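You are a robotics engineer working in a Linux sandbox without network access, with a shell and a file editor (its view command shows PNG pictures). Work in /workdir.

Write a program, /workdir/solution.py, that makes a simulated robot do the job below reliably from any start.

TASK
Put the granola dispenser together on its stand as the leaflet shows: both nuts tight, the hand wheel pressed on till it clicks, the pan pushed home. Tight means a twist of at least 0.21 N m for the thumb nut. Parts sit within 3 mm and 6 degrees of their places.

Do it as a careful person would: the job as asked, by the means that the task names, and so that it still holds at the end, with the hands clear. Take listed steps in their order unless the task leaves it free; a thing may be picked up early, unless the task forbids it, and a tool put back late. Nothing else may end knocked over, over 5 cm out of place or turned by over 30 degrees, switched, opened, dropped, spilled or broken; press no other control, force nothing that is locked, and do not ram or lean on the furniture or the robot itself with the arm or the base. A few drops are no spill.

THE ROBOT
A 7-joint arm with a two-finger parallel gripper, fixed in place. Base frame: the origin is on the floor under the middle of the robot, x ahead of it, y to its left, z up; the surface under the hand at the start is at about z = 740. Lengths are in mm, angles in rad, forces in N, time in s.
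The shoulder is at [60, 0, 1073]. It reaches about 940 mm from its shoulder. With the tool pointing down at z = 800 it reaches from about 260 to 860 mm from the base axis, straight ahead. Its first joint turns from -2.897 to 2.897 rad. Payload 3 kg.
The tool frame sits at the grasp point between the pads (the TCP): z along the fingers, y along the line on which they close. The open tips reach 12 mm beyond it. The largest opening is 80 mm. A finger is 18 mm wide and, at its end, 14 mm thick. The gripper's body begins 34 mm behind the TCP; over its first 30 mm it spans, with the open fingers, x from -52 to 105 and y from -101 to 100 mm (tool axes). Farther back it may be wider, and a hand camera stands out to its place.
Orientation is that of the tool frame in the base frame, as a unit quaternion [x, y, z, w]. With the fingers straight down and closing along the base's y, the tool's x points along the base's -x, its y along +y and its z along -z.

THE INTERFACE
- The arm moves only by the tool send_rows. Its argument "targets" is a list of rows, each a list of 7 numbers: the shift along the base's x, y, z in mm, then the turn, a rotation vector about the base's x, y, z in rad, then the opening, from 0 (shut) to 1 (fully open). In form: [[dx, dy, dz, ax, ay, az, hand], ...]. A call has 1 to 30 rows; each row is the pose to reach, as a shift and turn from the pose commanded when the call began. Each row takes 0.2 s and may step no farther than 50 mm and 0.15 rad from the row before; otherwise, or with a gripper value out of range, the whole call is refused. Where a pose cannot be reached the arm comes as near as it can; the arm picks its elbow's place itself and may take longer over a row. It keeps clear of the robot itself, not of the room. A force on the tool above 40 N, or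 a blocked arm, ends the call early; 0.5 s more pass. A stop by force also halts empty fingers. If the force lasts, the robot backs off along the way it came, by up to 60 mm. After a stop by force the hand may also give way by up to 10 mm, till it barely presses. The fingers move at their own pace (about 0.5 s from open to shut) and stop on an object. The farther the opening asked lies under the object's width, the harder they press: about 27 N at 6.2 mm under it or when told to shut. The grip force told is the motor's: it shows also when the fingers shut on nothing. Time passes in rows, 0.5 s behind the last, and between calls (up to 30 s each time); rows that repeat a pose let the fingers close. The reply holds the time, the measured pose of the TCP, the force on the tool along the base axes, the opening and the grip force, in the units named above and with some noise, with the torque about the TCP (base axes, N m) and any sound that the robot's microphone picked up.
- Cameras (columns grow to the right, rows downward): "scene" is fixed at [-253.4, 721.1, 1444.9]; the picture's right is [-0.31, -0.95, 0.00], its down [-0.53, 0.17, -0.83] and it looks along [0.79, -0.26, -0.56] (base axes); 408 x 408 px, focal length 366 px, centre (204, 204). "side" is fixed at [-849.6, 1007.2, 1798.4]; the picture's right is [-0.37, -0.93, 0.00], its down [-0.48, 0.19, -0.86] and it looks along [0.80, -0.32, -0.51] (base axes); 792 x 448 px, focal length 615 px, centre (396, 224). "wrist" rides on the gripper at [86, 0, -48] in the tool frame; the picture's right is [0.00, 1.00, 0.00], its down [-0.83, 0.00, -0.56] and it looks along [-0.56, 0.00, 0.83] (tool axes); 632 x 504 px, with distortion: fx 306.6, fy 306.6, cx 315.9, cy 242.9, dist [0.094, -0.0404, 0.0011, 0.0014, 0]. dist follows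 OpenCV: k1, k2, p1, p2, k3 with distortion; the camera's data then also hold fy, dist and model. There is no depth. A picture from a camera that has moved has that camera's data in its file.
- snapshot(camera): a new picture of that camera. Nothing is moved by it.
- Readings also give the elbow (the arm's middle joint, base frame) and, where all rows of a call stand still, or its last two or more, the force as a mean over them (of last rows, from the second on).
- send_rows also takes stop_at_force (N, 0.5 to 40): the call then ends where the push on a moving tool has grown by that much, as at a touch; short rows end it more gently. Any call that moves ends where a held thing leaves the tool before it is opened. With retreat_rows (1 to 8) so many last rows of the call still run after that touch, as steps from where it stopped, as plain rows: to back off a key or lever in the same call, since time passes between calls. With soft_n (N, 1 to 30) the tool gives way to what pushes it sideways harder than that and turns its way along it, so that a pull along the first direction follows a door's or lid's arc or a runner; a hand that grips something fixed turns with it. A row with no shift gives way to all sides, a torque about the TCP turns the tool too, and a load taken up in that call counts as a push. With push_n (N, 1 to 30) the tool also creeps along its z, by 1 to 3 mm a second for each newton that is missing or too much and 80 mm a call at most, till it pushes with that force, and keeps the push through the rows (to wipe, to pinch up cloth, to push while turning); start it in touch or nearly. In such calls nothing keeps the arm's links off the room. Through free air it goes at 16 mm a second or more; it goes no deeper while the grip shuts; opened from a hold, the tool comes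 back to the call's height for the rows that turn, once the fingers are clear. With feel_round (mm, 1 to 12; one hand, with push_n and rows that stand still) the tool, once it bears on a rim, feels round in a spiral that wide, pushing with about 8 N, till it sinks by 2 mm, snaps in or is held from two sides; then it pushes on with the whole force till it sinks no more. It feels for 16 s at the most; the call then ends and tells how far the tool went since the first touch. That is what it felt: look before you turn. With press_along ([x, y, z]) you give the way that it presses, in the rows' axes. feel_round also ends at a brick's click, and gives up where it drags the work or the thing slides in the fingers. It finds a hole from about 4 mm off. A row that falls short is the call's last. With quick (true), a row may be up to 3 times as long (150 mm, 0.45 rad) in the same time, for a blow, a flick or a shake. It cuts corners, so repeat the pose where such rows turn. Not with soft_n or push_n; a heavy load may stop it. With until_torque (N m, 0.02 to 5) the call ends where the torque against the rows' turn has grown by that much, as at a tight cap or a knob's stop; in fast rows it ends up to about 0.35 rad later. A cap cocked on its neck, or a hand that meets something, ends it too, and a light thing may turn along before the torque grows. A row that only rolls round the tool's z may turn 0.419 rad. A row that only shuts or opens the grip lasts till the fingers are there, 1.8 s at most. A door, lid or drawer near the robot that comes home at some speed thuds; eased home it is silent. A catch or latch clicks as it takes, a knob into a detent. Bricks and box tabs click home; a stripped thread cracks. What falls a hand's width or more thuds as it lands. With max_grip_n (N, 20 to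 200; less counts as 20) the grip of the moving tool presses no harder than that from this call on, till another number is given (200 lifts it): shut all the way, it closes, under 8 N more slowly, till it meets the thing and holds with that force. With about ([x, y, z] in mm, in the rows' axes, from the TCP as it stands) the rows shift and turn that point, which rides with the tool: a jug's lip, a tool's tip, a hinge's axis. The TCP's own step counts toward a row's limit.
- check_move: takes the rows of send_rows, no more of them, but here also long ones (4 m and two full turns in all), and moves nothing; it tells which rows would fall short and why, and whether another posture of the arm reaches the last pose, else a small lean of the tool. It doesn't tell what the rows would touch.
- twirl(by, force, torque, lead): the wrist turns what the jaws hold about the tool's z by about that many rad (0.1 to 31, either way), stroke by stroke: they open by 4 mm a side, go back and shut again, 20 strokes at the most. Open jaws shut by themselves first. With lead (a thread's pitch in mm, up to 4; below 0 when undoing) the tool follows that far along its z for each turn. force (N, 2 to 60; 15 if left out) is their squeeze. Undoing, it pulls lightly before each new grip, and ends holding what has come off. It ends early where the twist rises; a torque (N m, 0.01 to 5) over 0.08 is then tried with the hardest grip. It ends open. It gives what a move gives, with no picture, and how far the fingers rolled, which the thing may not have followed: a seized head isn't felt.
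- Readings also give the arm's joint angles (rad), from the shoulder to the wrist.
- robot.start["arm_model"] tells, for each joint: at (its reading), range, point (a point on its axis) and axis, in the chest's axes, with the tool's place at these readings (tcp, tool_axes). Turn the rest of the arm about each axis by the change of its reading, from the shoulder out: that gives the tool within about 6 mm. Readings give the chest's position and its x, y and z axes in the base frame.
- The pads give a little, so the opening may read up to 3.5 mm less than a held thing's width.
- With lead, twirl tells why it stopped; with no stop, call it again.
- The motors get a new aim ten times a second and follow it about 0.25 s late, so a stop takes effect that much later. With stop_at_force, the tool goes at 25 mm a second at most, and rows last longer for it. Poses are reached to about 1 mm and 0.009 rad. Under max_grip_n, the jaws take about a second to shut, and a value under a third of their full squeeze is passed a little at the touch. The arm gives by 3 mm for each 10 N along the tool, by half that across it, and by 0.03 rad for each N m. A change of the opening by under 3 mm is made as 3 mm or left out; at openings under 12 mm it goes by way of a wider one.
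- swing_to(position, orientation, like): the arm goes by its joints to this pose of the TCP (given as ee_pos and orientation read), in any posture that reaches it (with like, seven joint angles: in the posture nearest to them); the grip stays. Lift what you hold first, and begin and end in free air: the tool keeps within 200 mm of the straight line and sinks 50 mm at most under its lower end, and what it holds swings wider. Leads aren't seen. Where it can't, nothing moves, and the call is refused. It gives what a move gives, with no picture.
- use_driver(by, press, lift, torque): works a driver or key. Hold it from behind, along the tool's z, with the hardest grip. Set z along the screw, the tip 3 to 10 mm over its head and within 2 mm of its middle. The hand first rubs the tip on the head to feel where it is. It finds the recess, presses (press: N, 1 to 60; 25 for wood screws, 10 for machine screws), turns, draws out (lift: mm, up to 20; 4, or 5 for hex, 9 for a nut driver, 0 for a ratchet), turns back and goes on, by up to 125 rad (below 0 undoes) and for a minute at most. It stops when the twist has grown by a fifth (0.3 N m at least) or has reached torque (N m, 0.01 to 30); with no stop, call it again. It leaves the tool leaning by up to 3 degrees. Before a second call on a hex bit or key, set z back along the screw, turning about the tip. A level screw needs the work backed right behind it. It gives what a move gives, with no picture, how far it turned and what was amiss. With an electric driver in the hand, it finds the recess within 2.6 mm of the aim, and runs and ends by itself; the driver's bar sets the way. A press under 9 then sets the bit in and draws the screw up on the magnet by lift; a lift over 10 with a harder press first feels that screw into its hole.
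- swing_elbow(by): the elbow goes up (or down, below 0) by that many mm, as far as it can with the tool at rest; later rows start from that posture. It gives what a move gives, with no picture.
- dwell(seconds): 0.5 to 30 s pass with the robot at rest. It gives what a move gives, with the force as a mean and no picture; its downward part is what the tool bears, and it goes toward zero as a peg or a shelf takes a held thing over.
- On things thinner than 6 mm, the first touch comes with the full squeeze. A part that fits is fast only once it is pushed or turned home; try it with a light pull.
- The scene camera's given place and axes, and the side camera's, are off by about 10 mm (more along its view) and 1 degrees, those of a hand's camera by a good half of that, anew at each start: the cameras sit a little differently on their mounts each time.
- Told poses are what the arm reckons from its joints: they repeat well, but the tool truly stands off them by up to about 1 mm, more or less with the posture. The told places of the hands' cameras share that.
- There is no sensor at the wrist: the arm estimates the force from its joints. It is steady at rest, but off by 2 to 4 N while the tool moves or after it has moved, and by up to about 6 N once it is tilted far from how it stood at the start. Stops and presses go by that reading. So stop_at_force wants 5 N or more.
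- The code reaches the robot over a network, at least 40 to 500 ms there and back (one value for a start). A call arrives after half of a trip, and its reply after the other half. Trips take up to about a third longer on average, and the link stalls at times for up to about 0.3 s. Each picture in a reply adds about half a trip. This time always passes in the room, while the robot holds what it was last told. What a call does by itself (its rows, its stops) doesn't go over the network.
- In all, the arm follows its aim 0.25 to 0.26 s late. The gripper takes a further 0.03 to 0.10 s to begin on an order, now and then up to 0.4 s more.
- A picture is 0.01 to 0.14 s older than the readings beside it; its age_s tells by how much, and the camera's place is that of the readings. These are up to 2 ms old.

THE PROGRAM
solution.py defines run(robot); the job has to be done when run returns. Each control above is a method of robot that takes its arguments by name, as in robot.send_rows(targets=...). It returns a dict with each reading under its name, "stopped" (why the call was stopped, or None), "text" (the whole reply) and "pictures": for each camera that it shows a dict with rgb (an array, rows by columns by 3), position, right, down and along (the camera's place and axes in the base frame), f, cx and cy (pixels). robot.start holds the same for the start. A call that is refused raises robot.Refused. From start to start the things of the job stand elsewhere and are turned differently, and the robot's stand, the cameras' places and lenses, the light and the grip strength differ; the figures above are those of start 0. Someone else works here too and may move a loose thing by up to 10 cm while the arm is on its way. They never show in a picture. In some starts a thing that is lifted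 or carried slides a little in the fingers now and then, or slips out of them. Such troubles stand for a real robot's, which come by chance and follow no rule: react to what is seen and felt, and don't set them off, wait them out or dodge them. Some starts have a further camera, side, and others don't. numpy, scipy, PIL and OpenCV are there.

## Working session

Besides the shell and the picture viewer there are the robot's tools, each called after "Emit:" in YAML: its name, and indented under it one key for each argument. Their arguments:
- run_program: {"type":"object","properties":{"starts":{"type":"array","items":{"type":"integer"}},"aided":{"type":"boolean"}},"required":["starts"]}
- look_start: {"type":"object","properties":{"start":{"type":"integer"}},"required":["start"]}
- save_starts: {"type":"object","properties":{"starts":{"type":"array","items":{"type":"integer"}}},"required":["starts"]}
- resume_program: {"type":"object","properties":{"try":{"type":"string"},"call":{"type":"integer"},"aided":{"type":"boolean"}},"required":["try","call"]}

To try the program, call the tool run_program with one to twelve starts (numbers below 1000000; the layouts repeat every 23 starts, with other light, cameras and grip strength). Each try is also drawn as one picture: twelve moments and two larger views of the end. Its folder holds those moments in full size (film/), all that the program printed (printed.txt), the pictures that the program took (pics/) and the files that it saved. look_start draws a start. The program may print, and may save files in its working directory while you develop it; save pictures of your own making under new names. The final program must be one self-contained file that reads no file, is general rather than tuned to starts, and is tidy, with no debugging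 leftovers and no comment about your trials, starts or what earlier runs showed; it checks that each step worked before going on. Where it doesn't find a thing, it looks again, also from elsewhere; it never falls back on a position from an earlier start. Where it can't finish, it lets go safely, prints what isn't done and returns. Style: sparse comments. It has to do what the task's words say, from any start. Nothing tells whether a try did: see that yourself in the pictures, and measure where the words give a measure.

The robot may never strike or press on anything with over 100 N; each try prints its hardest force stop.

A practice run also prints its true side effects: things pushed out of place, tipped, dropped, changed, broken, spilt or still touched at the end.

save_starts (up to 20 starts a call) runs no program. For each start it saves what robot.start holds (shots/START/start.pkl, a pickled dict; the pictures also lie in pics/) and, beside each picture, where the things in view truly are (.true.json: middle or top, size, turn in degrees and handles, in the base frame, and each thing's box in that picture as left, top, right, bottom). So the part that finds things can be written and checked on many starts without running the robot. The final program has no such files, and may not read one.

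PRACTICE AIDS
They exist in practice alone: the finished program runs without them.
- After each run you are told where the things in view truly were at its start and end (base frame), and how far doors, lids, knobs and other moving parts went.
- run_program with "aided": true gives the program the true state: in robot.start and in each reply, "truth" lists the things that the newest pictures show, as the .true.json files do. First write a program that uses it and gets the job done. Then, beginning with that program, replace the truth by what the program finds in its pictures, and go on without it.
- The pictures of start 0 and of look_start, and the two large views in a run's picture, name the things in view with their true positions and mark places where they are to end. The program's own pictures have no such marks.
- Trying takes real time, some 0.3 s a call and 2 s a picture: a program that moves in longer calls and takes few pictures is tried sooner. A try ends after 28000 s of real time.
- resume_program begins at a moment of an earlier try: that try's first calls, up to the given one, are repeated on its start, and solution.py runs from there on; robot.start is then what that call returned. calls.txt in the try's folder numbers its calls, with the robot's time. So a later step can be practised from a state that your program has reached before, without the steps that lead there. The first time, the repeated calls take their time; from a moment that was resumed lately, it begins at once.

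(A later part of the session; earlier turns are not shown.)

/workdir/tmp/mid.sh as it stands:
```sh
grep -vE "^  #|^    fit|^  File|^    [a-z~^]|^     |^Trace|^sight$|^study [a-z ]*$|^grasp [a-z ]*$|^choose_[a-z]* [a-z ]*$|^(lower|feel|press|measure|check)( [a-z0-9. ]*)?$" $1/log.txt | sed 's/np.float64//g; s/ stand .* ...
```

Emit:
run_program:
  starts: [108,242,214,213,258,263,210,222,204,243,241,224]

```text
start 108: the program ran to its end; ended at 1370 s after 482 calls; force stops 0; side effects: none; picture: runs/041_start108/film.png
truly, at the start (base frame, mm): steel spout middle [411.0, 429.0, 760.0], turned -75.0 degrees; wheel housing middle [243.0, 614.0, 762.0], turned -21.0 degrees; housing cover middle [323.0, 699.0, 760.0], turned -46.0 degrees; paddle wheel middle [451.0, 616.0, 761.0], turned -62.0 degrees; sealing collar middle [454.0, 282.0, 751.0], turned -62.0 degrees; clear hopper middle [744.0, 372.0, 799.0], turned -39.0 degrees; hopper lid middle [867.0, 300.0, 756.0], turned -47.0 degrees; spill pan middle [424.0, 752.0, 748.0], turned 45.0 degrees; granola name tag middle [568.0, 663.0, 764.0], turned -55.0 degrees; thumb nut middle [747.0, 191.0, 747.0], turned -41.0 degrees; thumb nut middle [686.0, 122.0, 747.0], turned -36.0 degrees; black hand wheel middle [691.0, 272.0, 753.0], turned -39.0 degrees
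truly, at the end (base frame, mm): steel spout middle [569.0, 471.0, 847.0], turned -121.0 degrees; wheel housing middle [569.0, 470.0, 877.0], turned -45.0 degrees; housing cover middle [569.0, 471.0, 919.0], turned -45.0 degrees; paddle wheel middle [563.0, 464.0, 892.0], turned -44.0 degrees; sealing collar middle [570.0, 472.0, 937.0], turned -46.0 degrees; clear hopper middle [569.0, 473.0, 984.0], turned -29.0 degrees; hopper lid middle [569.0, 473.0, 1048.0], turned -17.0 degrees; spill pan middle [563.0, 465.0, 756.0], turned -45.0 degrees; granola name tag middle [462.0, 490.0, 772.0], turned -45.0 degrees; thumb nut middle [614.0, 425.0, 915.0], turned 114.0 degrees; thumb nut middle [524.0, 515.0, 915.0], turned 124.0 degrees; black hand wheel middle [535.0, 436.0, 892.0], turned 136.0 degrees
done []

start 242: the program ran to its end; ended at 986 s after 455 calls; force stops 0; side effects: none; picture: runs/041_start242/film.png
truly, at the start (base frame, mm): steel spout middle [485.0, 331.0, 760.0], turned -68.0 degrees; wheel housing middle [340.0, 546.0, 762.0], turned -70.0 degrees; housing cover middle [379.0, 663.0, 760.0], turned -46.0 degrees; paddle wheel middle [504.0, 554.0, 761.0], turned -62.0 degrees; sealing collar middle [598.0, 181.0, 751.0], turned -35.0 degrees; clear hopper middle [830.0, 313.0, 799.0], turned -46.0 degrees; hopper lid middle [898.0, 174.0, 756.0], turned -46.0 degrees; spill pan middle [464.0, 724.0, 748.0], turned 51.0 degrees; granola name tag middle [560.0, 623.0, 764.0], turned -55.0 degrees; thumb nut middle [802.0, 117.0, 747.0], turned -38.0 degrees; thumb nut middle [736.0, 59.0, 747.0], turned -23.0 degrees; black hand wheel middle [643.0, 113.0, 753.0], turned -35.0 degrees
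truly, at the end (base frame, mm): steel spout middle [640.0, 400.0, 847.0], turned -113.0 degrees; wheel housing middle [640.0, 399.0, 877.0], turned -45.0 degrees; housing cover middle [640.0, 399.0, 919.0], turned -45.0 degrees; paddle wheel middle [634.0, 392.0, 892.0], turned -44.0 degrees; sealing collar middle [641.0, 399.0, 937.0], turned -18.0 degrees; clear hopper middle [641.0, 399.0, 984.0], turned 45.0 degrees; hopper lid middle [640.0, 399.0, 1048.0], turned -30.0 degrees; spill pan middle [634.0, 394.0, 756.0], turned -45.0 degrees; granola name tag middle [535.0, 417.0, 778.0], turned -45.0 degrees; thumb nut middle [685.0, 354.0, 915.0], turned 119.0 degrees; thumb nut middle [595.0, 445.0, 915.0], turned 146.0 degrees; black hand wheel middle [607.0, 364.0, 892.0], turned -44.0 degrees
done []

start 214: the program ran to its end; ended at 1284 s after 355 calls; force stops 0; side effects: granola spout on the floor; picture: runs/041_start214/film.png
truly, at the start (base frame, mm): steel spout middle [392.0, 379.0, 760.0], turned -16.0 degrees; wheel housing middle [312.0, 584.0, 762.0], turned -25.0 degrees; housing cover middle [407.0, 640.0, 760.0], turned -45.0 degrees; paddle wheel middle [494.0, 536.0, 761.0], turned -35.0 degrees; sealing collar middle [544.0, 253.0, 751.0], turned -38.0 degrees; clear hopper middle [837.0, 368.0, 799.0], turned -76.0 degrees; hopper lid middle [897.0, 189.0, 756.0], turned -65.0 degrees; spill pan middle [478.0, 706.0, 748.0], turned 40.0 degrees; granola name tag middle [583.0, 590.0, 764.0], turned -24.0 degrees; thumb nut middle [730.0, 25.0, 747.0], turned -30.0 degrees; thumb nut middle [851.0, 79.0, 747.0], turned -27.0 degrees; black hand wheel middle [682.0, 114.0, 753.0], turned -36.0 degrees
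truly, at the end (base frame, mm): steel spout middle [-801.0, 774.0, 23.0], turned -36.0 degrees; wheel housing middle [312.0, 584.0, 762.0], turned -25.0 degrees; housing cover middle [407.0, 640.0, 760.0], turned -45.0 degrees; paddle wheel middle [494.0, 536.0, 761.0], turned -35.0 degrees; sealing collar middle [544.0, 253.0, 751.0], turned -38.0 degrees; clear hopper middle [837.0, 368.0, 799.0], turned -76.0 degrees; hopper lid middle [897.0, 189.0, 756.0], turned -65.0 degrees; spill pan middle [478.0, 706.0, 748.0], turned 40.0 degrees; granola name tag middle [583.0, 590.0, 764.0], turned -24.0 degrees; thumb nut middle [730.0, 25.0, 747.0], turned -30.0 degrees; thumb nut middle [851.0, 79.0, 747.0], turned -27.0 degrees; black hand wheel middle [682.0, 114.0, 753.0], turned -36.0 degrees
failed [] Lost('it was not found')

start 213: the program ran to its end; ended at 921 s after 449 calls; force stops 0; side effects: none; picture: runs/041_start213/film.png
truly, at the start (base frame, mm): steel spout middle [560.0, 102.0, 760.0], turned -61.0 degrees; wheel housing middle [611.0, 344.0, 762.0], turned -117.0 degrees; housing cover middle [732.0, 358.0, 760.0], turned -93.0 degrees; paddle wheel middle [735.0, 232.0, 761.0], turned -89.0 degrees; sealing collar middle [512.0, -54.0, 751.0], turned -56.0 degrees; clear hopper middle [867.0, -159.0, 799.0], turned -80.0 degrees; hopper lid middle [797.0, -316.0, 756.0], turned -81.0 degrees; spill pan middle [832.0, 395.0, 748.0], turned 0.0 degrees; granola name tag middle [841.0, 242.0, 764.0], turned -87.0 degrees; thumb nut middle [514.0, -246.0, 747.0], turned -81.0 degrees; thumb nut middle [523.0, -319.0, 747.0], turned -65.0 degrees; black hand wheel middle [631.0, -201.0, 753.0], turned -125.0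 degrees
truly, at the end (base frame, mm): steel spout middle [735.0, 29.0, 847.0], turned -31.0 degrees; wheel housing middle [735.0, 30.0, 877.0], turned -90.0 degrees; housing cover middle [734.0, 30.0, 919.0], turned -90.0 degrees; paddle wheel middle [726.0, 30.0, 892.0], turned -90.0 degrees; sealing collar middle [735.0, 31.0, 937.0], turned -57.0 degrees; clear hopper middle [734.0, 31.0, 984.0], turned 0.0 degrees; hopper lid middle [734.0, 30.0, 1048.0], turned -51.0 degrees; spill pan middle [727.0, 30.0, 756.0], turned -90.0 degrees; granola name tag middle [673.0, 118.0, 772.0], turned -90.0 degrees; thumb nut middle [735.0, 94.0, 915.0], turned 81.0 degrees; thumb nut middle [735.0, -34.0, 915.0], turned 90.0 degrees; black hand wheel middle [687.0, 30.0, 892.0], turned -90.0 degrees
done []

start 258: the program ran to its end; ended at 843 s after 409 calls; force stops 0; side effects: none; picture: runs/041_start258/film.png
truly, at the start (base frame, mm): steel spout middle [448.0, 407.0, 760.0], turned -21.0 degrees; wheel housing middle [280.0, 550.0, 762.0], turned -9.0 degrees; housing cover middle [383.0, 639.0, 760.0], turned -59.0 degrees; paddle wheel middle [511.0, 538.0, 761.0], turned -40.0 degrees; sealing collar middle [630.0, 234.0, 751.0], turned -18.0 degrees; clear hopper middle [779.0, 274.0, 799.0], turned -35.0 degrees; hopper lid middle [895.0, 195.0, 756.0], turned -54.0 degrees; spill pan middle [486.0, 704.0, 748.0], turned 44.0 degrees; granola name tag middle [635.0, 572.0, 764.0], turned -34.0 degrees; thumb nut middle [681.0, 54.0, 747.0], turned -10.0 degrees; thumb nut middle [850.0, 88.0, 747.0], turned -34.0 degrees; black hand wheel middle [660.0, 156.0, 753.0], turned -62.0 degrees
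truly, at the end (base frame, mm): steel spout middle [640.0, 399.0, 847.0], turned -65.0 degrees; wheel housing middle [640.0, 400.0, 877.0], turned -45.0 degrees; housing cover middle [640.0, 400.0, 919.0], turned -45.0 degrees; paddle wheel middle [633.0, 394.0, 892.0], turned -45.0 degrees; sealing collar middle [640.0, 400.0, 937.0], turned -7.0 degrees; clear hopper middle [640.0, 400.0, 984.0], turned -15.0 degrees; hopper lid middle [641.0, 400.0, 1048.0], turned -39.0 degrees; spill pan middle [634.0, 394.0, 756.0], turned -45.0 degrees; granola name tag middle [533.0, 419.0, 772.0], turned -45.0 degrees; thumb nut middle [685.0, 354.0, 915.0], turned 165.0 degrees; thumb nut middle [595.0, 445.0, 915.0], turned 132.0 degrees; black hand wheel middle [606.0, 366.0, 892.0], turned -45.0 degrees
done []

start 263: the program ran to its end; ended at 963 s after 434 calls; force stops 0; side effects: none; picture: runs/041_start263/film.png
truly, at the start (base frame, mm): steel spout middle [430.0, 314.0, 760.0], turned -54.0 degrees; wheel housing middle [339.0, 548.0, 762.0], turned -30.0 degrees; housing cover middle [374.0, 675.0, 760.0], turned -48.0 degrees; paddle wheel middle [536.0, 543.0, 761.0], turned -39.0 degrees; sealing collar middle [566.0, 258.0, 751.0], turned -75.0 degrees; clear hopper middle [769.0, 290.0, 799.0], turned -43.0 degrees; hopper lid middle [917.0, 231.0, 756.0], turned -55.0 degrees; spill pan middle [475.0, 714.0, 748.0], turned 47.0 degrees; granola name tag middle [651.0, 596.0, 764.0], turned -55.0 degrees; thumb nut middle [773.0, 89.0, 747.0], turned -22.0 degrees; thumb nut middle [844.0, 104.0, 747.0], turned -18.0 degrees; black hand wheel middle [619.0, 151.0, 753.0], turned -11.0 degrees
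truly, at the end (base frame, mm): steel spout middle [639.0, 400.0, 847.0], turned -99.0 degrees; wheel housing middle [640.0, 400.0, 877.0], turned -45.0 degrees; housing cover middle [640.0, 400.0, 919.0], turned -45.0 degrees; paddle wheel middle [633.0, 394.0, 892.0], turned -45.0 degrees; sealing collar middle [640.0, 401.0, 937.0], turned -75.0 degrees; clear hopper middle [640.0, 401.0, 984.0], turned -30.0 degrees; hopper lid middle [639.0, 401.0, 1048.0], turned 65.0 degrees; spill pan middle [634.0, 394.0, 756.0], turned -45.0 degrees; granola name tag middle [534.0, 419.0, 772.0], turned -45.0 degrees; thumb nut middle [685.0, 354.0, 915.0], turned 144.0 degrees; thumb nut middle [595.0, 445.0, 915.0], turned 138.0 degrees; black hand wheel middle [606.0, 366.0, 892.0], turned -45.0 degrees
done []

start 210: the program ran to its end; ended at 10046 s after 1456 calls; force stops 0; side effects: none; picture: runs/041_start210/film.png
truly, at the start (base frame, mm): steel spout middle [428.0, 416.0, 760.0], turned -54.0 degrees; wheel housing middle [336.0, 573.0, 762.0], turned -57.0 degrees; housing cover middle [406.0, 640.0, 760.0], turned -45.0 degrees; paddle wheel middle [516.0, 534.0, 761.0], turned -28.0 degrees; sealing collar middle [591.0, 272.0, 751.0], turned -36.0 degrees; clear hopper middle [785.0, 292.0, 799.0], turned -58.0 degrees; hopper lid middle [910.0, 175.0, 756.0], turned -41.0 degrees; spill pan middle [487.0, 689.0, 748.0], turned 43.0 degrees; granola name tag middle [594.0, 592.0, 764.0], turned -33.0 degrees; thumb nut middle [659.0, 137.0, 747.0], turned -65.0 degrees; thumb nut middle [759.0, 82.0, 747.0], turned -44.0 degrees; black hand wheel middle [735.0, 164.0, 753.0], turned -32.0 degrees
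truly, at the end (base frame, mm): steel spout middle [639.0, 400.0, 847.0], turned -98.0 degrees; wheel housing middle [640.0, 399.0, 877.0], turned -45.0 degrees; housing cover middle [640.0, 399.0, 919.0], turned -45.0 degrees; paddle wheel middle [634.0, 392.0, 892.0], turned -45.0 degrees; sealing collar middle [641.0, 399.0, 937.0], turned -51.0 degrees; clear hopper middle [641.0, 399.0, 984.0], turned -30.0 degrees; hopper lid middle [640.0, 399.0, 1048.0], turned -25.0 degrees; spill pan middle [487.0, 689.0, 748.0], turned 43.0 degrees; granola name tag middle [594.0, 592.0, 764.0], turned -33.0 degrees; thumb nut middle [595.0, 445.0, 915.0], turned 103.0 degrees; thumb nut middle [685.0, 354.0, 915.0], turned 134.0 degrees; black hand wheel middle [607.0, 365.0, 892.0], turned -45.0 degrees
truly, parts that move: corn flakes knob turns from 0 (shut) to 360 (open) degrees: 0 at the start, 0 to 0 on the way, 0 at the end
failed ['lid'] Lost('it was not found')

start 222: the program ran to its end; ended at 968 s after 436 calls; force stops 0; side effects: none; picture: runs/041_start222/film.png
truly, at the start (base frame, mm): steel spout middle [445.0, 429.0, 760.0], turned -45.0 degrees; wheel housing middle [325.0, 531.0, 762.0], turned -70.0 degrees; housing cover middle [385.0, 650.0, 760.0], turned -54.0 degrees; paddle wheel middle [509.0, 535.0, 761.0], turned -36.0 degrees; sealing collar middle [563.0, 167.0, 751.0], turned -22.0 degrees; clear hopper middle [795.0, 288.0, 799.0], turned -53.0 degrees; hopper lid middle [902.0, 192.0, 756.0], turned -26.0 degrees; spill pan middle [478.0, 708.0, 748.0], turned 44.0 degrees; granola name tag middle [569.0, 635.0, 764.0], turned -23.0 degrees; thumb nut middle [698.0, 86.0, 747.0], turned -57.0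 degrees; thumb nut middle [769.0, -17.0, 747.0], turned -11.0 degrees; black hand wheel middle [643.0, 124.0, 753.0], turned -58.0 degrees
truly, at the end (base frame, mm): steel spout middle [640.0, 400.0, 847.0], turned -90.0 degrees; wheel housing middle [641.0, 399.0, 877.0], turned -45.0 degrees; housing cover middle [640.0, 399.0, 919.0], turned -45.0 degrees; paddle wheel middle [634.0, 393.0, 892.0], turned -44.0 degrees; sealing collar middle [640.0, 399.0, 937.0], turned -2.0 degrees; clear hopper middle [640.0, 398.0, 984.0], turned -31.0 degrees; hopper lid middle [640.0, 398.0, 1048.0], turned -11.0 degrees; spill pan middle [634.0, 394.0, 756.0], turned -45.0 degrees; granola name tag middle [532.0, 419.0, 772.0], turned -45.0 degrees; thumb nut middle [595.0, 445.0, 915.0], turned 99.0 degrees; thumb nut middle [685.0, 354.0, 915.0], turned 160.0 degrees; black hand wheel middle [607.0, 365.0, 892.0], turned -44.0 degrees
done []

start 204: the program ran to its end; ended at 1047 s after 273 calls; force stops 0; side effects: granola spout on the floor; picture: runs/041_start204/film.png
truly, at the start (base frame, mm): steel spout middle [456.0, 458.0, 760.0], turned -32.0 degrees; wheel housing middle [259.0, 491.0, 762.0], turned -62.0 degrees; housing cover middle [395.0, 643.0, 760.0], turned -29.0 degrees; paddle wheel middle [514.0, 541.0, 761.0], turned -62.0 degrees; sealing collar middle [655.0, 204.0, 751.0], turned -31.0 degrees; clear hopper middle [815.0, 304.0, 799.0], turned -55.0 degrees; hopper lid middle [900.0, 179.0, 756.0], turned -26.0 degrees; spill pan middle [495.0, 705.0, 748.0], turned 41.0 degrees; granola name tag middle [586.0, 601.0, 764.0], turned -58.0 degrees; thumb nut middle [735.0, 45.0, 747.0], turned -25.0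 degrees; thumb nut middle [775.0, -3.0, 747.0], turned -63.0 degrees; black hand wheel middle [745.0, 149.0, 753.0], turned -83.0 degrees
truly, at the end (base frame, mm): steel spout middle [-137.0, -299.0, 20.0], turned -77.0 degrees; wheel housing middle [259.0, 491.0, 762.0], turned -62.0 degrees; housing cover middle [395.0, 643.0, 760.0], turned -29.0 degrees; paddle wheel middle [514.0, 541.0, 761.0], turned -62.0 degrees; sealing collar middle [655.0, 204.0, 751.0], turned -31.0 degrees; clear hopper middle [815.0, 304.0, 799.0], turned -55.0 degrees; hopper lid middle [900.0, 179.0, 756.0], turned -26.0 degrees; spill pan middle [495.0, 705.0, 748.0], turned 41.0 degrees; granola name tag middle [586.0, 601.0, 764.0], turned -58.0 degrees; thumb nut middle [735.0, 45.0, 747.0], turned -25.0 degrees; thumb nut middle [775.0, -3.0, 747.0], turned -63.0 degrees; black hand wheel middle [745.0, 149.0, 753.0], turned -83.0 degrees
failed [] Lost('it was not found')

start 243: the program ran to its end; ended at 1173 s after 489 calls; force stops 0; side effects: none; picture: runs/041_start243/film.png
truly, at the start (base frame, mm): steel spout middle [433.0, 350.0, 760.0], turned -29.0 degrees; wheel housing middle [333.0, 460.0, 762.0], turned -48.0 degrees; housing cover middle [348.0, 620.0, 760.0], turned -15.0 degrees; paddle wheel middle [511.0, 543.0, 761.0], turned -48.0 degrees; sealing collar middle [573.0, 260.0, 751.0], turned -8.0 degrees; clear hopper middle [804.0, 310.0, 799.0], turned -41.0 degrees; hopper lid middle [885.0, 158.0, 756.0], turned -38.0 degrees; spill pan middle [492.0, 683.0, 748.0], turned 46.0 degrees; granola name tag middle [625.0, 604.0, 764.0], turned -22.0 degrees; thumb nut middle [773.0, 86.0, 747.0], turned -34.0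 degrees; thumb nut middle [702.0, 51.0, 747.0], turned -24.0 degrees; black hand wheel middle [639.0, 105.0, 753.0], turned -68.0 degrees
truly, at the end (base frame, mm): steel spout middle [640.0, 399.0, 847.0], turned -74.0 degrees; wheel housing middle [640.0, 400.0, 877.0], turned 135.0 degrees; housing cover middle [639.0, 399.0, 919.0], turned -45.0 degrees; paddle wheel middle [633.0, 393.0, 892.0], turned -45.0 degrees; sealing collar middle [640.0, 399.0, 937.0], turned -9.0 degrees; clear hopper middle [640.0, 400.0, 984.0], turned 0.0 degrees; hopper lid middle [640.0, 399.0, 1048.0], turned -23.0 degrees; spill pan middle [634.0, 394.0, 756.0], turned -45.0 degrees; granola name tag middle [534.0, 418.0, 772.0], turned -45.0 degrees; thumb nut middle [595.0, 445.0, 915.0], turned 141.0 degrees; thumb nut middle [685.0, 354.0, 915.0], turned 142.0 degrees; black hand wheel middle [606.0, 365.0, 892.0], turned -45.0 degrees
done []

start 241: the program ran to its end; ended at 986 s after 491 calls; force stops 1, the hardest at 40 N; side effects: none; picture: runs/041_start241/film.png
truly, at the start (base frame, mm): steel spout middle [489.0, 355.0, 760.0], turned -46.0 degrees; wheel housing middle [288.0, 571.0, 762.0], turned -68.0 degrees; housing cover middle [386.0, 660.0, 760.0], turned -47.0 degrees; paddle wheel middle [497.0, 534.0, 761.0], turned -7.0 degrees; sealing collar middle [657.0, 239.0, 751.0], turned -70.0 degrees; clear hopper middle [784.0, 285.0, 799.0], turned -38.0 degrees; hopper lid middle [875.0, 186.0, 756.0], turned -45.0 degrees; spill pan middle [477.0, 705.0, 748.0], turned 47.0 degrees; granola name tag middle [574.0, 591.0, 764.0], turned -26.0 degrees; thumb nut middle [814.0, 103.0, 747.0], turned -55.0 degrees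; thumb nut middle [830.0, 46.0, 747.0], turned -38.0 degrees; black hand wheel middle [686.0, 151.0, 753.0], turned -73.0 degrees; draining block middle [784.0, 285.0, 751.0], turned -38.0 degrees
truly, at the end (base frame, mm): steel spout middle [640.0, 400.0, 847.0], turned -90.0 degrees; wheel housing middle [640.0, 400.0, 877.0], turned -45.0 degrees; housing cover middle [640.0, 400.0, 919.0], turned -45.0 degrees; paddle wheel middle [634.0, 394.0, 892.0], turned -44.0 degrees; sealing collar middle [640.0, 400.0, 937.0], turned -84.0 degrees; clear hopper middle [641.0, 400.0, 984.0], turned -15.0 degrees; hopper lid middle [640.0, 400.0, 1048.0], turned -29.0 degrees; spill pan middle [634.0, 394.0, 756.0], turned -45.0 degrees; granola name tag middle [533.0, 419.0, 772.0], turned -45.0 degrees; thumb nut middle [595.0, 445.0, 915.0], turned 100.0 degrees; thumb nut middle [685.0, 354.0, 915.0], turned 129.0 degrees; black hand wheel middle [607.0, 366.0, 892.0], turned -44.0 degrees
done []

start 224: the program ran to its end; ended at 1060 s after 495 calls; force stops 0; side effects: none; picture: runs/041_start224/film.png
truly, at the start (base frame, mm): steel spout middle [407.0, 356.0, 760.0], turned -40.0 degrees; wheel housing middle [332.0, 565.0, 762.0], turned -29.0 degrees; housing cover middle [396.0, 654.0, 760.0], turned -48.0 degrees; paddle wheel middle [523.0, 547.0, 761.0], turned -54.0 degrees; sealing collar middle [594.0, 175.0, 751.0], turned -60.0 degrees; clear hopper middle [776.0, 294.0, 799.0], turned -47.0 degrees; hopper lid middle [915.0, 203.0, 756.0], turned -56.0 degrees; spill pan middle [460.0, 739.0, 748.0], turned 44.0 degrees; granola name tag middle [637.0, 601.0, 764.0], turned -52.0 degrees; thumb nut middle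 [712.0, 48.0, 747.0], turned -57.0 degrees; thumb nut middle [772.0, 7.0, 747.0], turned -53.0 degrees; black hand wheel middle [692.0, 238.0, 753.0], turned -32.0 degrees
truly, at the end (base frame, mm): steel spout middle [640.0, 400.0, 847.0], turned -85.0 degrees; wheel housing middle [640.0, 399.0, 877.0], turned -45.0 degrees; housing cover middle [641.0, 400.0, 919.0], turned -45.0 degrees; paddle wheel middle [634.0, 393.0, 892.0], turned -45.0 degrees; sealing collar middle [641.0, 400.0, 937.0], turned -55.0 degrees; clear hopper middle [641.0, 400.0, 984.0], turned -29.0 degrees; hopper lid middle [641.0, 400.0, 1048.0], turned 64.0 degrees; spill pan middle [634.0, 394.0, 756.0], turned -45.0 degrees; granola name tag middle [534.0, 418.0, 772.0], turned -45.0 degrees; thumb nut middle [595.0, 445.0, 915.0], turned 118.0 degrees; thumb nut middle [685.0, 354.0, 915.0], turned 116.0 degrees; black hand wheel middle [606.0, 365.0, 892.0], turned -45.0 degrees
truly, parts that move: corn flakes knob turns from 0 (shut) to 360 (open) degrees: 0 at the start, 0 to 0 on the way, 0 at the end
done []
```

```bash
cd /workdir; for s in 214 204; do echo == $s; grep -n -B9 -A3 "left the tool" runs/041_start$s/log.txt | grep -v "fit\|seek" | head -24 | sed 's/np.float64//g' | cut -c1-210; done; for d in runs/041_*; do awk -v d=$(basename $d) '/^pick /{p=$2 $3} /left the tool/{match($0,/p\[[^]]*\]/); s=s " " p "@" substr($0,RSTART+1,RLENGTH-1)} /^STATE/{last=$2} END{print d, last, s}' $d/log.txt | sed -E 's/\.[0-9]//g; s/, /,/g'; done
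```

```text
== 214
41-  #17 send_3  t51 p[616.8, 415.9, 1034.1] F[-2.5, 0.9, -0.3] T[0.01, -0.39, -0.07] o64.1 g0.1 
42-  #18 send_16  t56 p[391.8, 379.4, 840.6] F[-0.9, -0.5, -0.9] T[0.18, -0.12, 0.06] o64.1 g0.0 
44-  #20 send_3  t58 p[392.0, 379.1, 835.7] F[-1.3, -1.4, -0.6] T[0.26, -0.23, -0.01] o64.1 g0.1 
45-  #21 send_6 {'stop_at_force': 8} t60 p[392.0, 379.4, 810.3] F[-2.0, -0.2, 0.1] T[0.08, -0.13, -0.18] o64.1 g0.1 
46-  #22 send_12 {'stop_at_force': 7} t63 p[392.0, 379.7, 780.5] F[-1.3, 0.2, -1.8] T[0.03, -0.11, -0.01] o64.1 g0.1 
47-  #23 send_3  t65 p[391.8, 379.4, 780.4] F[-1.3, 1.0, -2.8] T[-0.08, -0.1, -0.01] o48.0 g30.2 
48-grasp -> (True, 't0/a0 w48')
49-  #24 send_4  t67 p[391.5, 379.4, 794.3] F[0.0, 0.6, -3.0] T[0.0, 0.05, -0.12] o48.0 g29.9 
50:  #25 send_6  t68 p[391.2, 379.5, 835.2] F[-1.9, -0.6, -1.3] T[0.16, -0.17, -0.1] o0.0 g23.5 stopped in row 5: the held thing left the tool
51-pick RAISED Slipped('it slipped out of the fingers')
52-recover
53-NOTE recover Slipped('it slipped out of the fingers') spout
--
65-  #32 send_3  t87 p[402.7, 340.2, 880.5] F[-1.6, -0.3, -1.9] T[0.2, -0.19, -0.02] o63.8 g0.1 
66-  #33 send_9  t90 p[394.2, 385.4, 840.8] F[0.1, -0.6, -1.6] T[0.05, -0.02, -0.03] o63.8 g0.2 
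68-  #35 send_3  t92 p[394.9, 385.6, 835.3] F[-0.2, -0.7, -1.5] T[0.21, 0.14, 0.02] o63.8 g0.0 
69-  #36 send_5 {'stop_at_force': 8} t94 p[394.8, 385.4, 810.1] F[-2.7, -0.4, -1.1] T[0.04, -0.2, -0.06] o63.8 g0.1 
70-  #37 send_12 {'stop_at_force': 7} t97 p[394.9, 385.8, 780.5] F[-0.9, -1.0, 0.2] T[0.28, -0.11, -0.07] o63.8 g0.0 
71-  #38 send_3  t99 p[394.8, 385.6, 780.5] F[-1.1, -0.1, 0.4] T[0.11, -0.06, -0.12] o48.0 g30.1 
72-grasp -> (True, 't0/a0 w48')
73-  #39 send_4  t101 p[394.8, 385.4, 794.3] F[-1.2, -0.7, 0.1] T[0.18, -0.18, -0.1] o48.0 g30.4 
74:  #40 send_6  t103 p[394.8, 385.6, 839.9] F[1.0, 0.3, -0.9] T[0.07, 0.22, -0.08] o0.0 g22.6 stopped in row 6: the held thing left the tool
75-pick RAISED Slipped('it slipped out of the fingers')
76-recover
== 204
41-  #19 send_3  t51 p[455.8, 457.1, 835.7] F[-1.0, 0.9, -0.3] T[0.02, -0.11, 0.0] o63.9 g0.1 
42-  #20 send_6 {'stop_at_force': 8} t53 p[455.4, 457.4, 810.4] F[-1.5, 0.9, 0.5] T[-0.1, -0.1, 0.07] o63.9 g0.2 
43-  #21 send_12 {'stop_at_force': 7} t56 p[456.3, 457.8, 780.9] F[-0.7, 0.9, 1.6] T[-0.05, -0.09, 0.11] o63.9 g0.0 
44-  #22 send_3  t58 p[456.3, 457.7, 781.0] F[-1.0, 0.3, 0.7] T[-0.03, 0.01, 0.1] o49.3 g26.1 
45-grasp -> (True, 't0/a0 w48')
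46-  #23 send_4  t60 p[456.0, 457.5, 794.2] F[-0.9, 1.9, -1.5] T[0.03, -0.17, -0.07] o49.3 g26.1 
47-  #24 send_6  t62 p[456.3, 457.4, 839.8] F[-0.5, 0.3, -1.3] T[0.01, -0.03, -0.03] o49.3 g25.4 
48-insert 2.0
49:  #25 send_23  t68 p[625.6, 389.3, 981.6] F[-1.5, 1.9, -0.5] T[-0.26, -0.11, 0.05] o25.2 g0.0 heard: thud stopped in row 20: the held thing left the tool
50-insert RAISED Slipped('it slipped out of the fingers')
51-recover
52-NOTE recover Slipped('it slipped out of the fingers') spout
041_start108 tag 
041_start204 survey  spout@[625,389,981]
041_start210 lid  lid@[841,155,824]
041_start213 tag  cover@[685,262,829] tag@[794,264,839]
041_start214 survey  spout@[391,379,835] spout@[394,385,839] spout@[325,371,819] spout@[311,431,927] spout@[39,569,813]
041_start222 tag 
041_start224 tag  wheel@[618,258,864] collar@[593,174,825]
041_start241 tag 
041_start242 tag 
041_start243 tag  housing@[442,420,956] housing@[644,-112,808]
041_start258 tag 
041_start263 tag 
```

```bash
cd /workdir; awk '/STATE pan/{f=1} f' runs/041_start242/log.txt | sed 's/np.float64//g; s/ stand .*//' | cut -c1-170 | tail -52
```

```text
  #426 send_3  t922 p[534.4, 592.3, 757.1] F[-0.8, 1.9, 5.6] T[-0.17, 0.22, -0.23] o79.6 g0.0 
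  #427 send_6  t924 p[516.5, 574.5, 811.5] F[-1.4, 2.3, 2.0] T[-0.14, 0.04, -0.14] o79.6 g0.1 
grasp tag tag
  #428 send_3  t926 p[516.6, 574.5, 811.3] F[-1.3, 2.3, 2.1] T[-0.14, 0.06, -0.13] o19.9 g0.1 
  #429 send_17  t930 p[518.7, 606.7, 841.3] F[0.4, 2.1, -0.2] T[0.0, 0.23, 0.01] o19.9 g0.0 
    fit111 asm q0.90 d -1.0 -0.4 -0.0 / -0.0 0.0 0.1
    fit112 asm q0.82 d -0.8 0.8 -0.0 / 0.0 -0.0 0.1
  #431 send_3  t932 p[517.6, 606.5, 836.1] F[0.0, 2.3, 1.5] T[-0.15, 0.1, 0.04] o19.9 g0.1 
  #432 send_6 {'stop_at_force': 8} t934 p[519.4, 605.5, 810.9] F[-0.4, -0.4, 1.4] T[0.11, 0.05, 0.04] o19.9 g0.2 
  #433 send_12 {'stop_at_force': 7} t937 p[521.2, 603.4, 781.2] F[-0.4, 0.5, 0.8] T[0.09, 0.1, 0.2] o19.9 g0.1 
  #434 send_3  t938 p[521.2, 603.4, 781.3] F[-0.4, 0.6, 0.8] T[0.09, 0.1, 0.2] o3.4 g27.9 
grasp -> (True, 't5/a0 w4')
  #435 send_4  t940 p[521.2, 603.8, 794.7] F[-0.2, 1.3, 0.1] T[-0.08, 0.06, -0.08] o3.4 g27.2 
  #436 send_6  t942 p[521.3, 603.3, 840.5] F[-0.7, 2.2, -0.2] T[-0.08, 0.02, -0.14] o3.4 g27.8 
insert 2.0
  #437 send_11  t945 p[521.7, 430.8, 833.2] F[-1.4, 1.9, -0.7] T[-0.14, 0.18, -0.08] o3.4 g28.3 
sight
    fit113 asm q0.54 d -0.1 -0.8 0.2 / 0.0 -0.0 0.4
sight -> in hand 0.4 0.0 -0.6 / 0.0 0.0 0.0
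  #439 send_4  t947 p[521.1, 430.5, 809.4] F[0.0, 1.5, 0.3] T[0.13, 0.02, -0.08] o3.4 g28.4 
sight
    fit114 asm q0.63 d 0.5 -0.6 -1.0 / -0.0 -0.0 -0.3
sight -> in hand -0.2 0.0 -0.4 / 0.0 0.0 0.0
lower 11.5
  #441 send_3  t949 p[521.6, 429.6, 803.5] F[0.4, 0.7, 1.1] T[0.04, 0.16, 0.02] o3.4 g28.1 
  #442 send_14 {'stop_at_force': 6} t951 p[522.1, 429.8, 800.9] F[0.6, 0.2, 1.1] T[-0.03, 0.04, 0.01] o3.4 g27.6 stopped in row 6: FORCE
  #443 send_12 {'stop_at_force': 6} t952 p[521.5, 428.8, 801.2] F[1.5, 0.5, 1.1] T[-0.17, 0.42, 0.07] o3.4 g27.8 stopped in row 4: FORCE
lower -> ((12.447304395604043), '0.1 -0.2 12.4 / 0.2 0.3 -0.1')
feel
  #444 send_2 {'push_n': 7, 'feel_round': 3} t963 p[519.5, 430.9, 794.1] F[-0.1, 1.3, 0.2] T[-0.03, 0.19, -0.03] o3.4 g27.7 the tool went since the first touch: [-2.2, 1.
feel -> ((5.771757708217926), '-1.8 0.4 5.8 / 0.7 -1.2 0.7')
press 15
  #445 send_22 {'stop_at_force': 15} t967 p[519.7, 433.0, 789.0] F[0.0, 1.0, 0.4] T[-0.11, 0.11, -0.07] o3.4 g28.1 stopped in row 18: FORCE
  #446 send_3  t968 p[522.1, 430.2, 790.3] F[-1.1, 1.4, 1.7] T[-0.19, 0.1, -0.09] o3.4 g28.0 
press -> 0.44164727088828215
  #447 send_3  t970 p[522.1, 429.2, 789.6] F[-0.7, 1.1, -1.0] T[-0.04, 0.19, 0.2] o13.5 g0.1 
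  #448 send_3  t971 p[521.2, 430.0, 801.4] F[0.1, 0.7, -2.4] T[-0.06, 0.2, -0.26] o13.5 g0.1 
  #449 send_5  t972 p[518.9, 432.1, 841.2] F[1.2, 2.1, -0.7] T[-0.16, 0.19, -0.06] o13.5 g0.0 
check tag
measure tag
    fit115 asm q0.62 d 0.2 -0.1 -0.3 / -0.0 0.0 0.0
    fit116 tag q0.74 d -1.1 -0.0 -0.1 / -0.2 -1.4 0.1
measure -> ((0.74), '-1.1 -0.0 -0.1 / -0.2 -1.4 0.1')
check -> True
STATE tag call 450
study lid
  #451 send_22  t978 p[551.4, 406.7, 1218.8] F[0.0, 1.1, 0.1] T[-0.16, 0.17, -0.06] o13.5 g0.1 
  #453 send_14  t982 p[615.5, 312.2, 1218.6] F[-0.8, 0.5, 2.4] T[0.07, 0.03, 0.04] o13.5 g0.1 
    fit117 lid q0.79 d 1.0 0.6 0.5 / -0.2 -0.1 0.0
    fit118 lid q0.79 d 1.0 0.6 0.5 / -0.2 -0.1 0.0
study -> ((0.79), 'tip', 0, '639.9 398.7 1031.8 / 0.1 -0.2 29.8')
  #455 send_10  t986 p[390.5, 185.8, 1140.2] F[0.7, 3.2, 0.1] T[-0.22, 0.12, 0.01] o13.5 g0.0 
```

```bash
cd /workdir; ls; wc -l src/*.py; ls runs | tail -30
```

```text
__pycache__
pics
runs
shots
solution.py
src
start0
tmp
   69 src/a_head.py
  182 src/b_solid.py
  122 src/c_parts.py
   90 src/d_view.py
   57 src/e_fit.py
  290 src/e_seek.py
  138 src/f_arm.py
  106 src/g_move.py
  352 src/h_cell.py
  100 src/i_grips.py
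  120 src/j_plan.py
  210 src/k_hand.py
  193 src/l_job.py
   18 src/m_run.py
 2047 total
030_start84
031_start79
032_start79
033_start79
034_start79
035_start79
036_start100
036_start101
036_start102
036_start103
036_start104
036_start105
036_start106
036_start107
036_start108
036_start109
036_start110
036_start111
041_start108
041_start204
041_start210
041_start213
041_start214
041_start222
041_start224
041_start241
041_start242
041_start243
041_start258
041_start263
```

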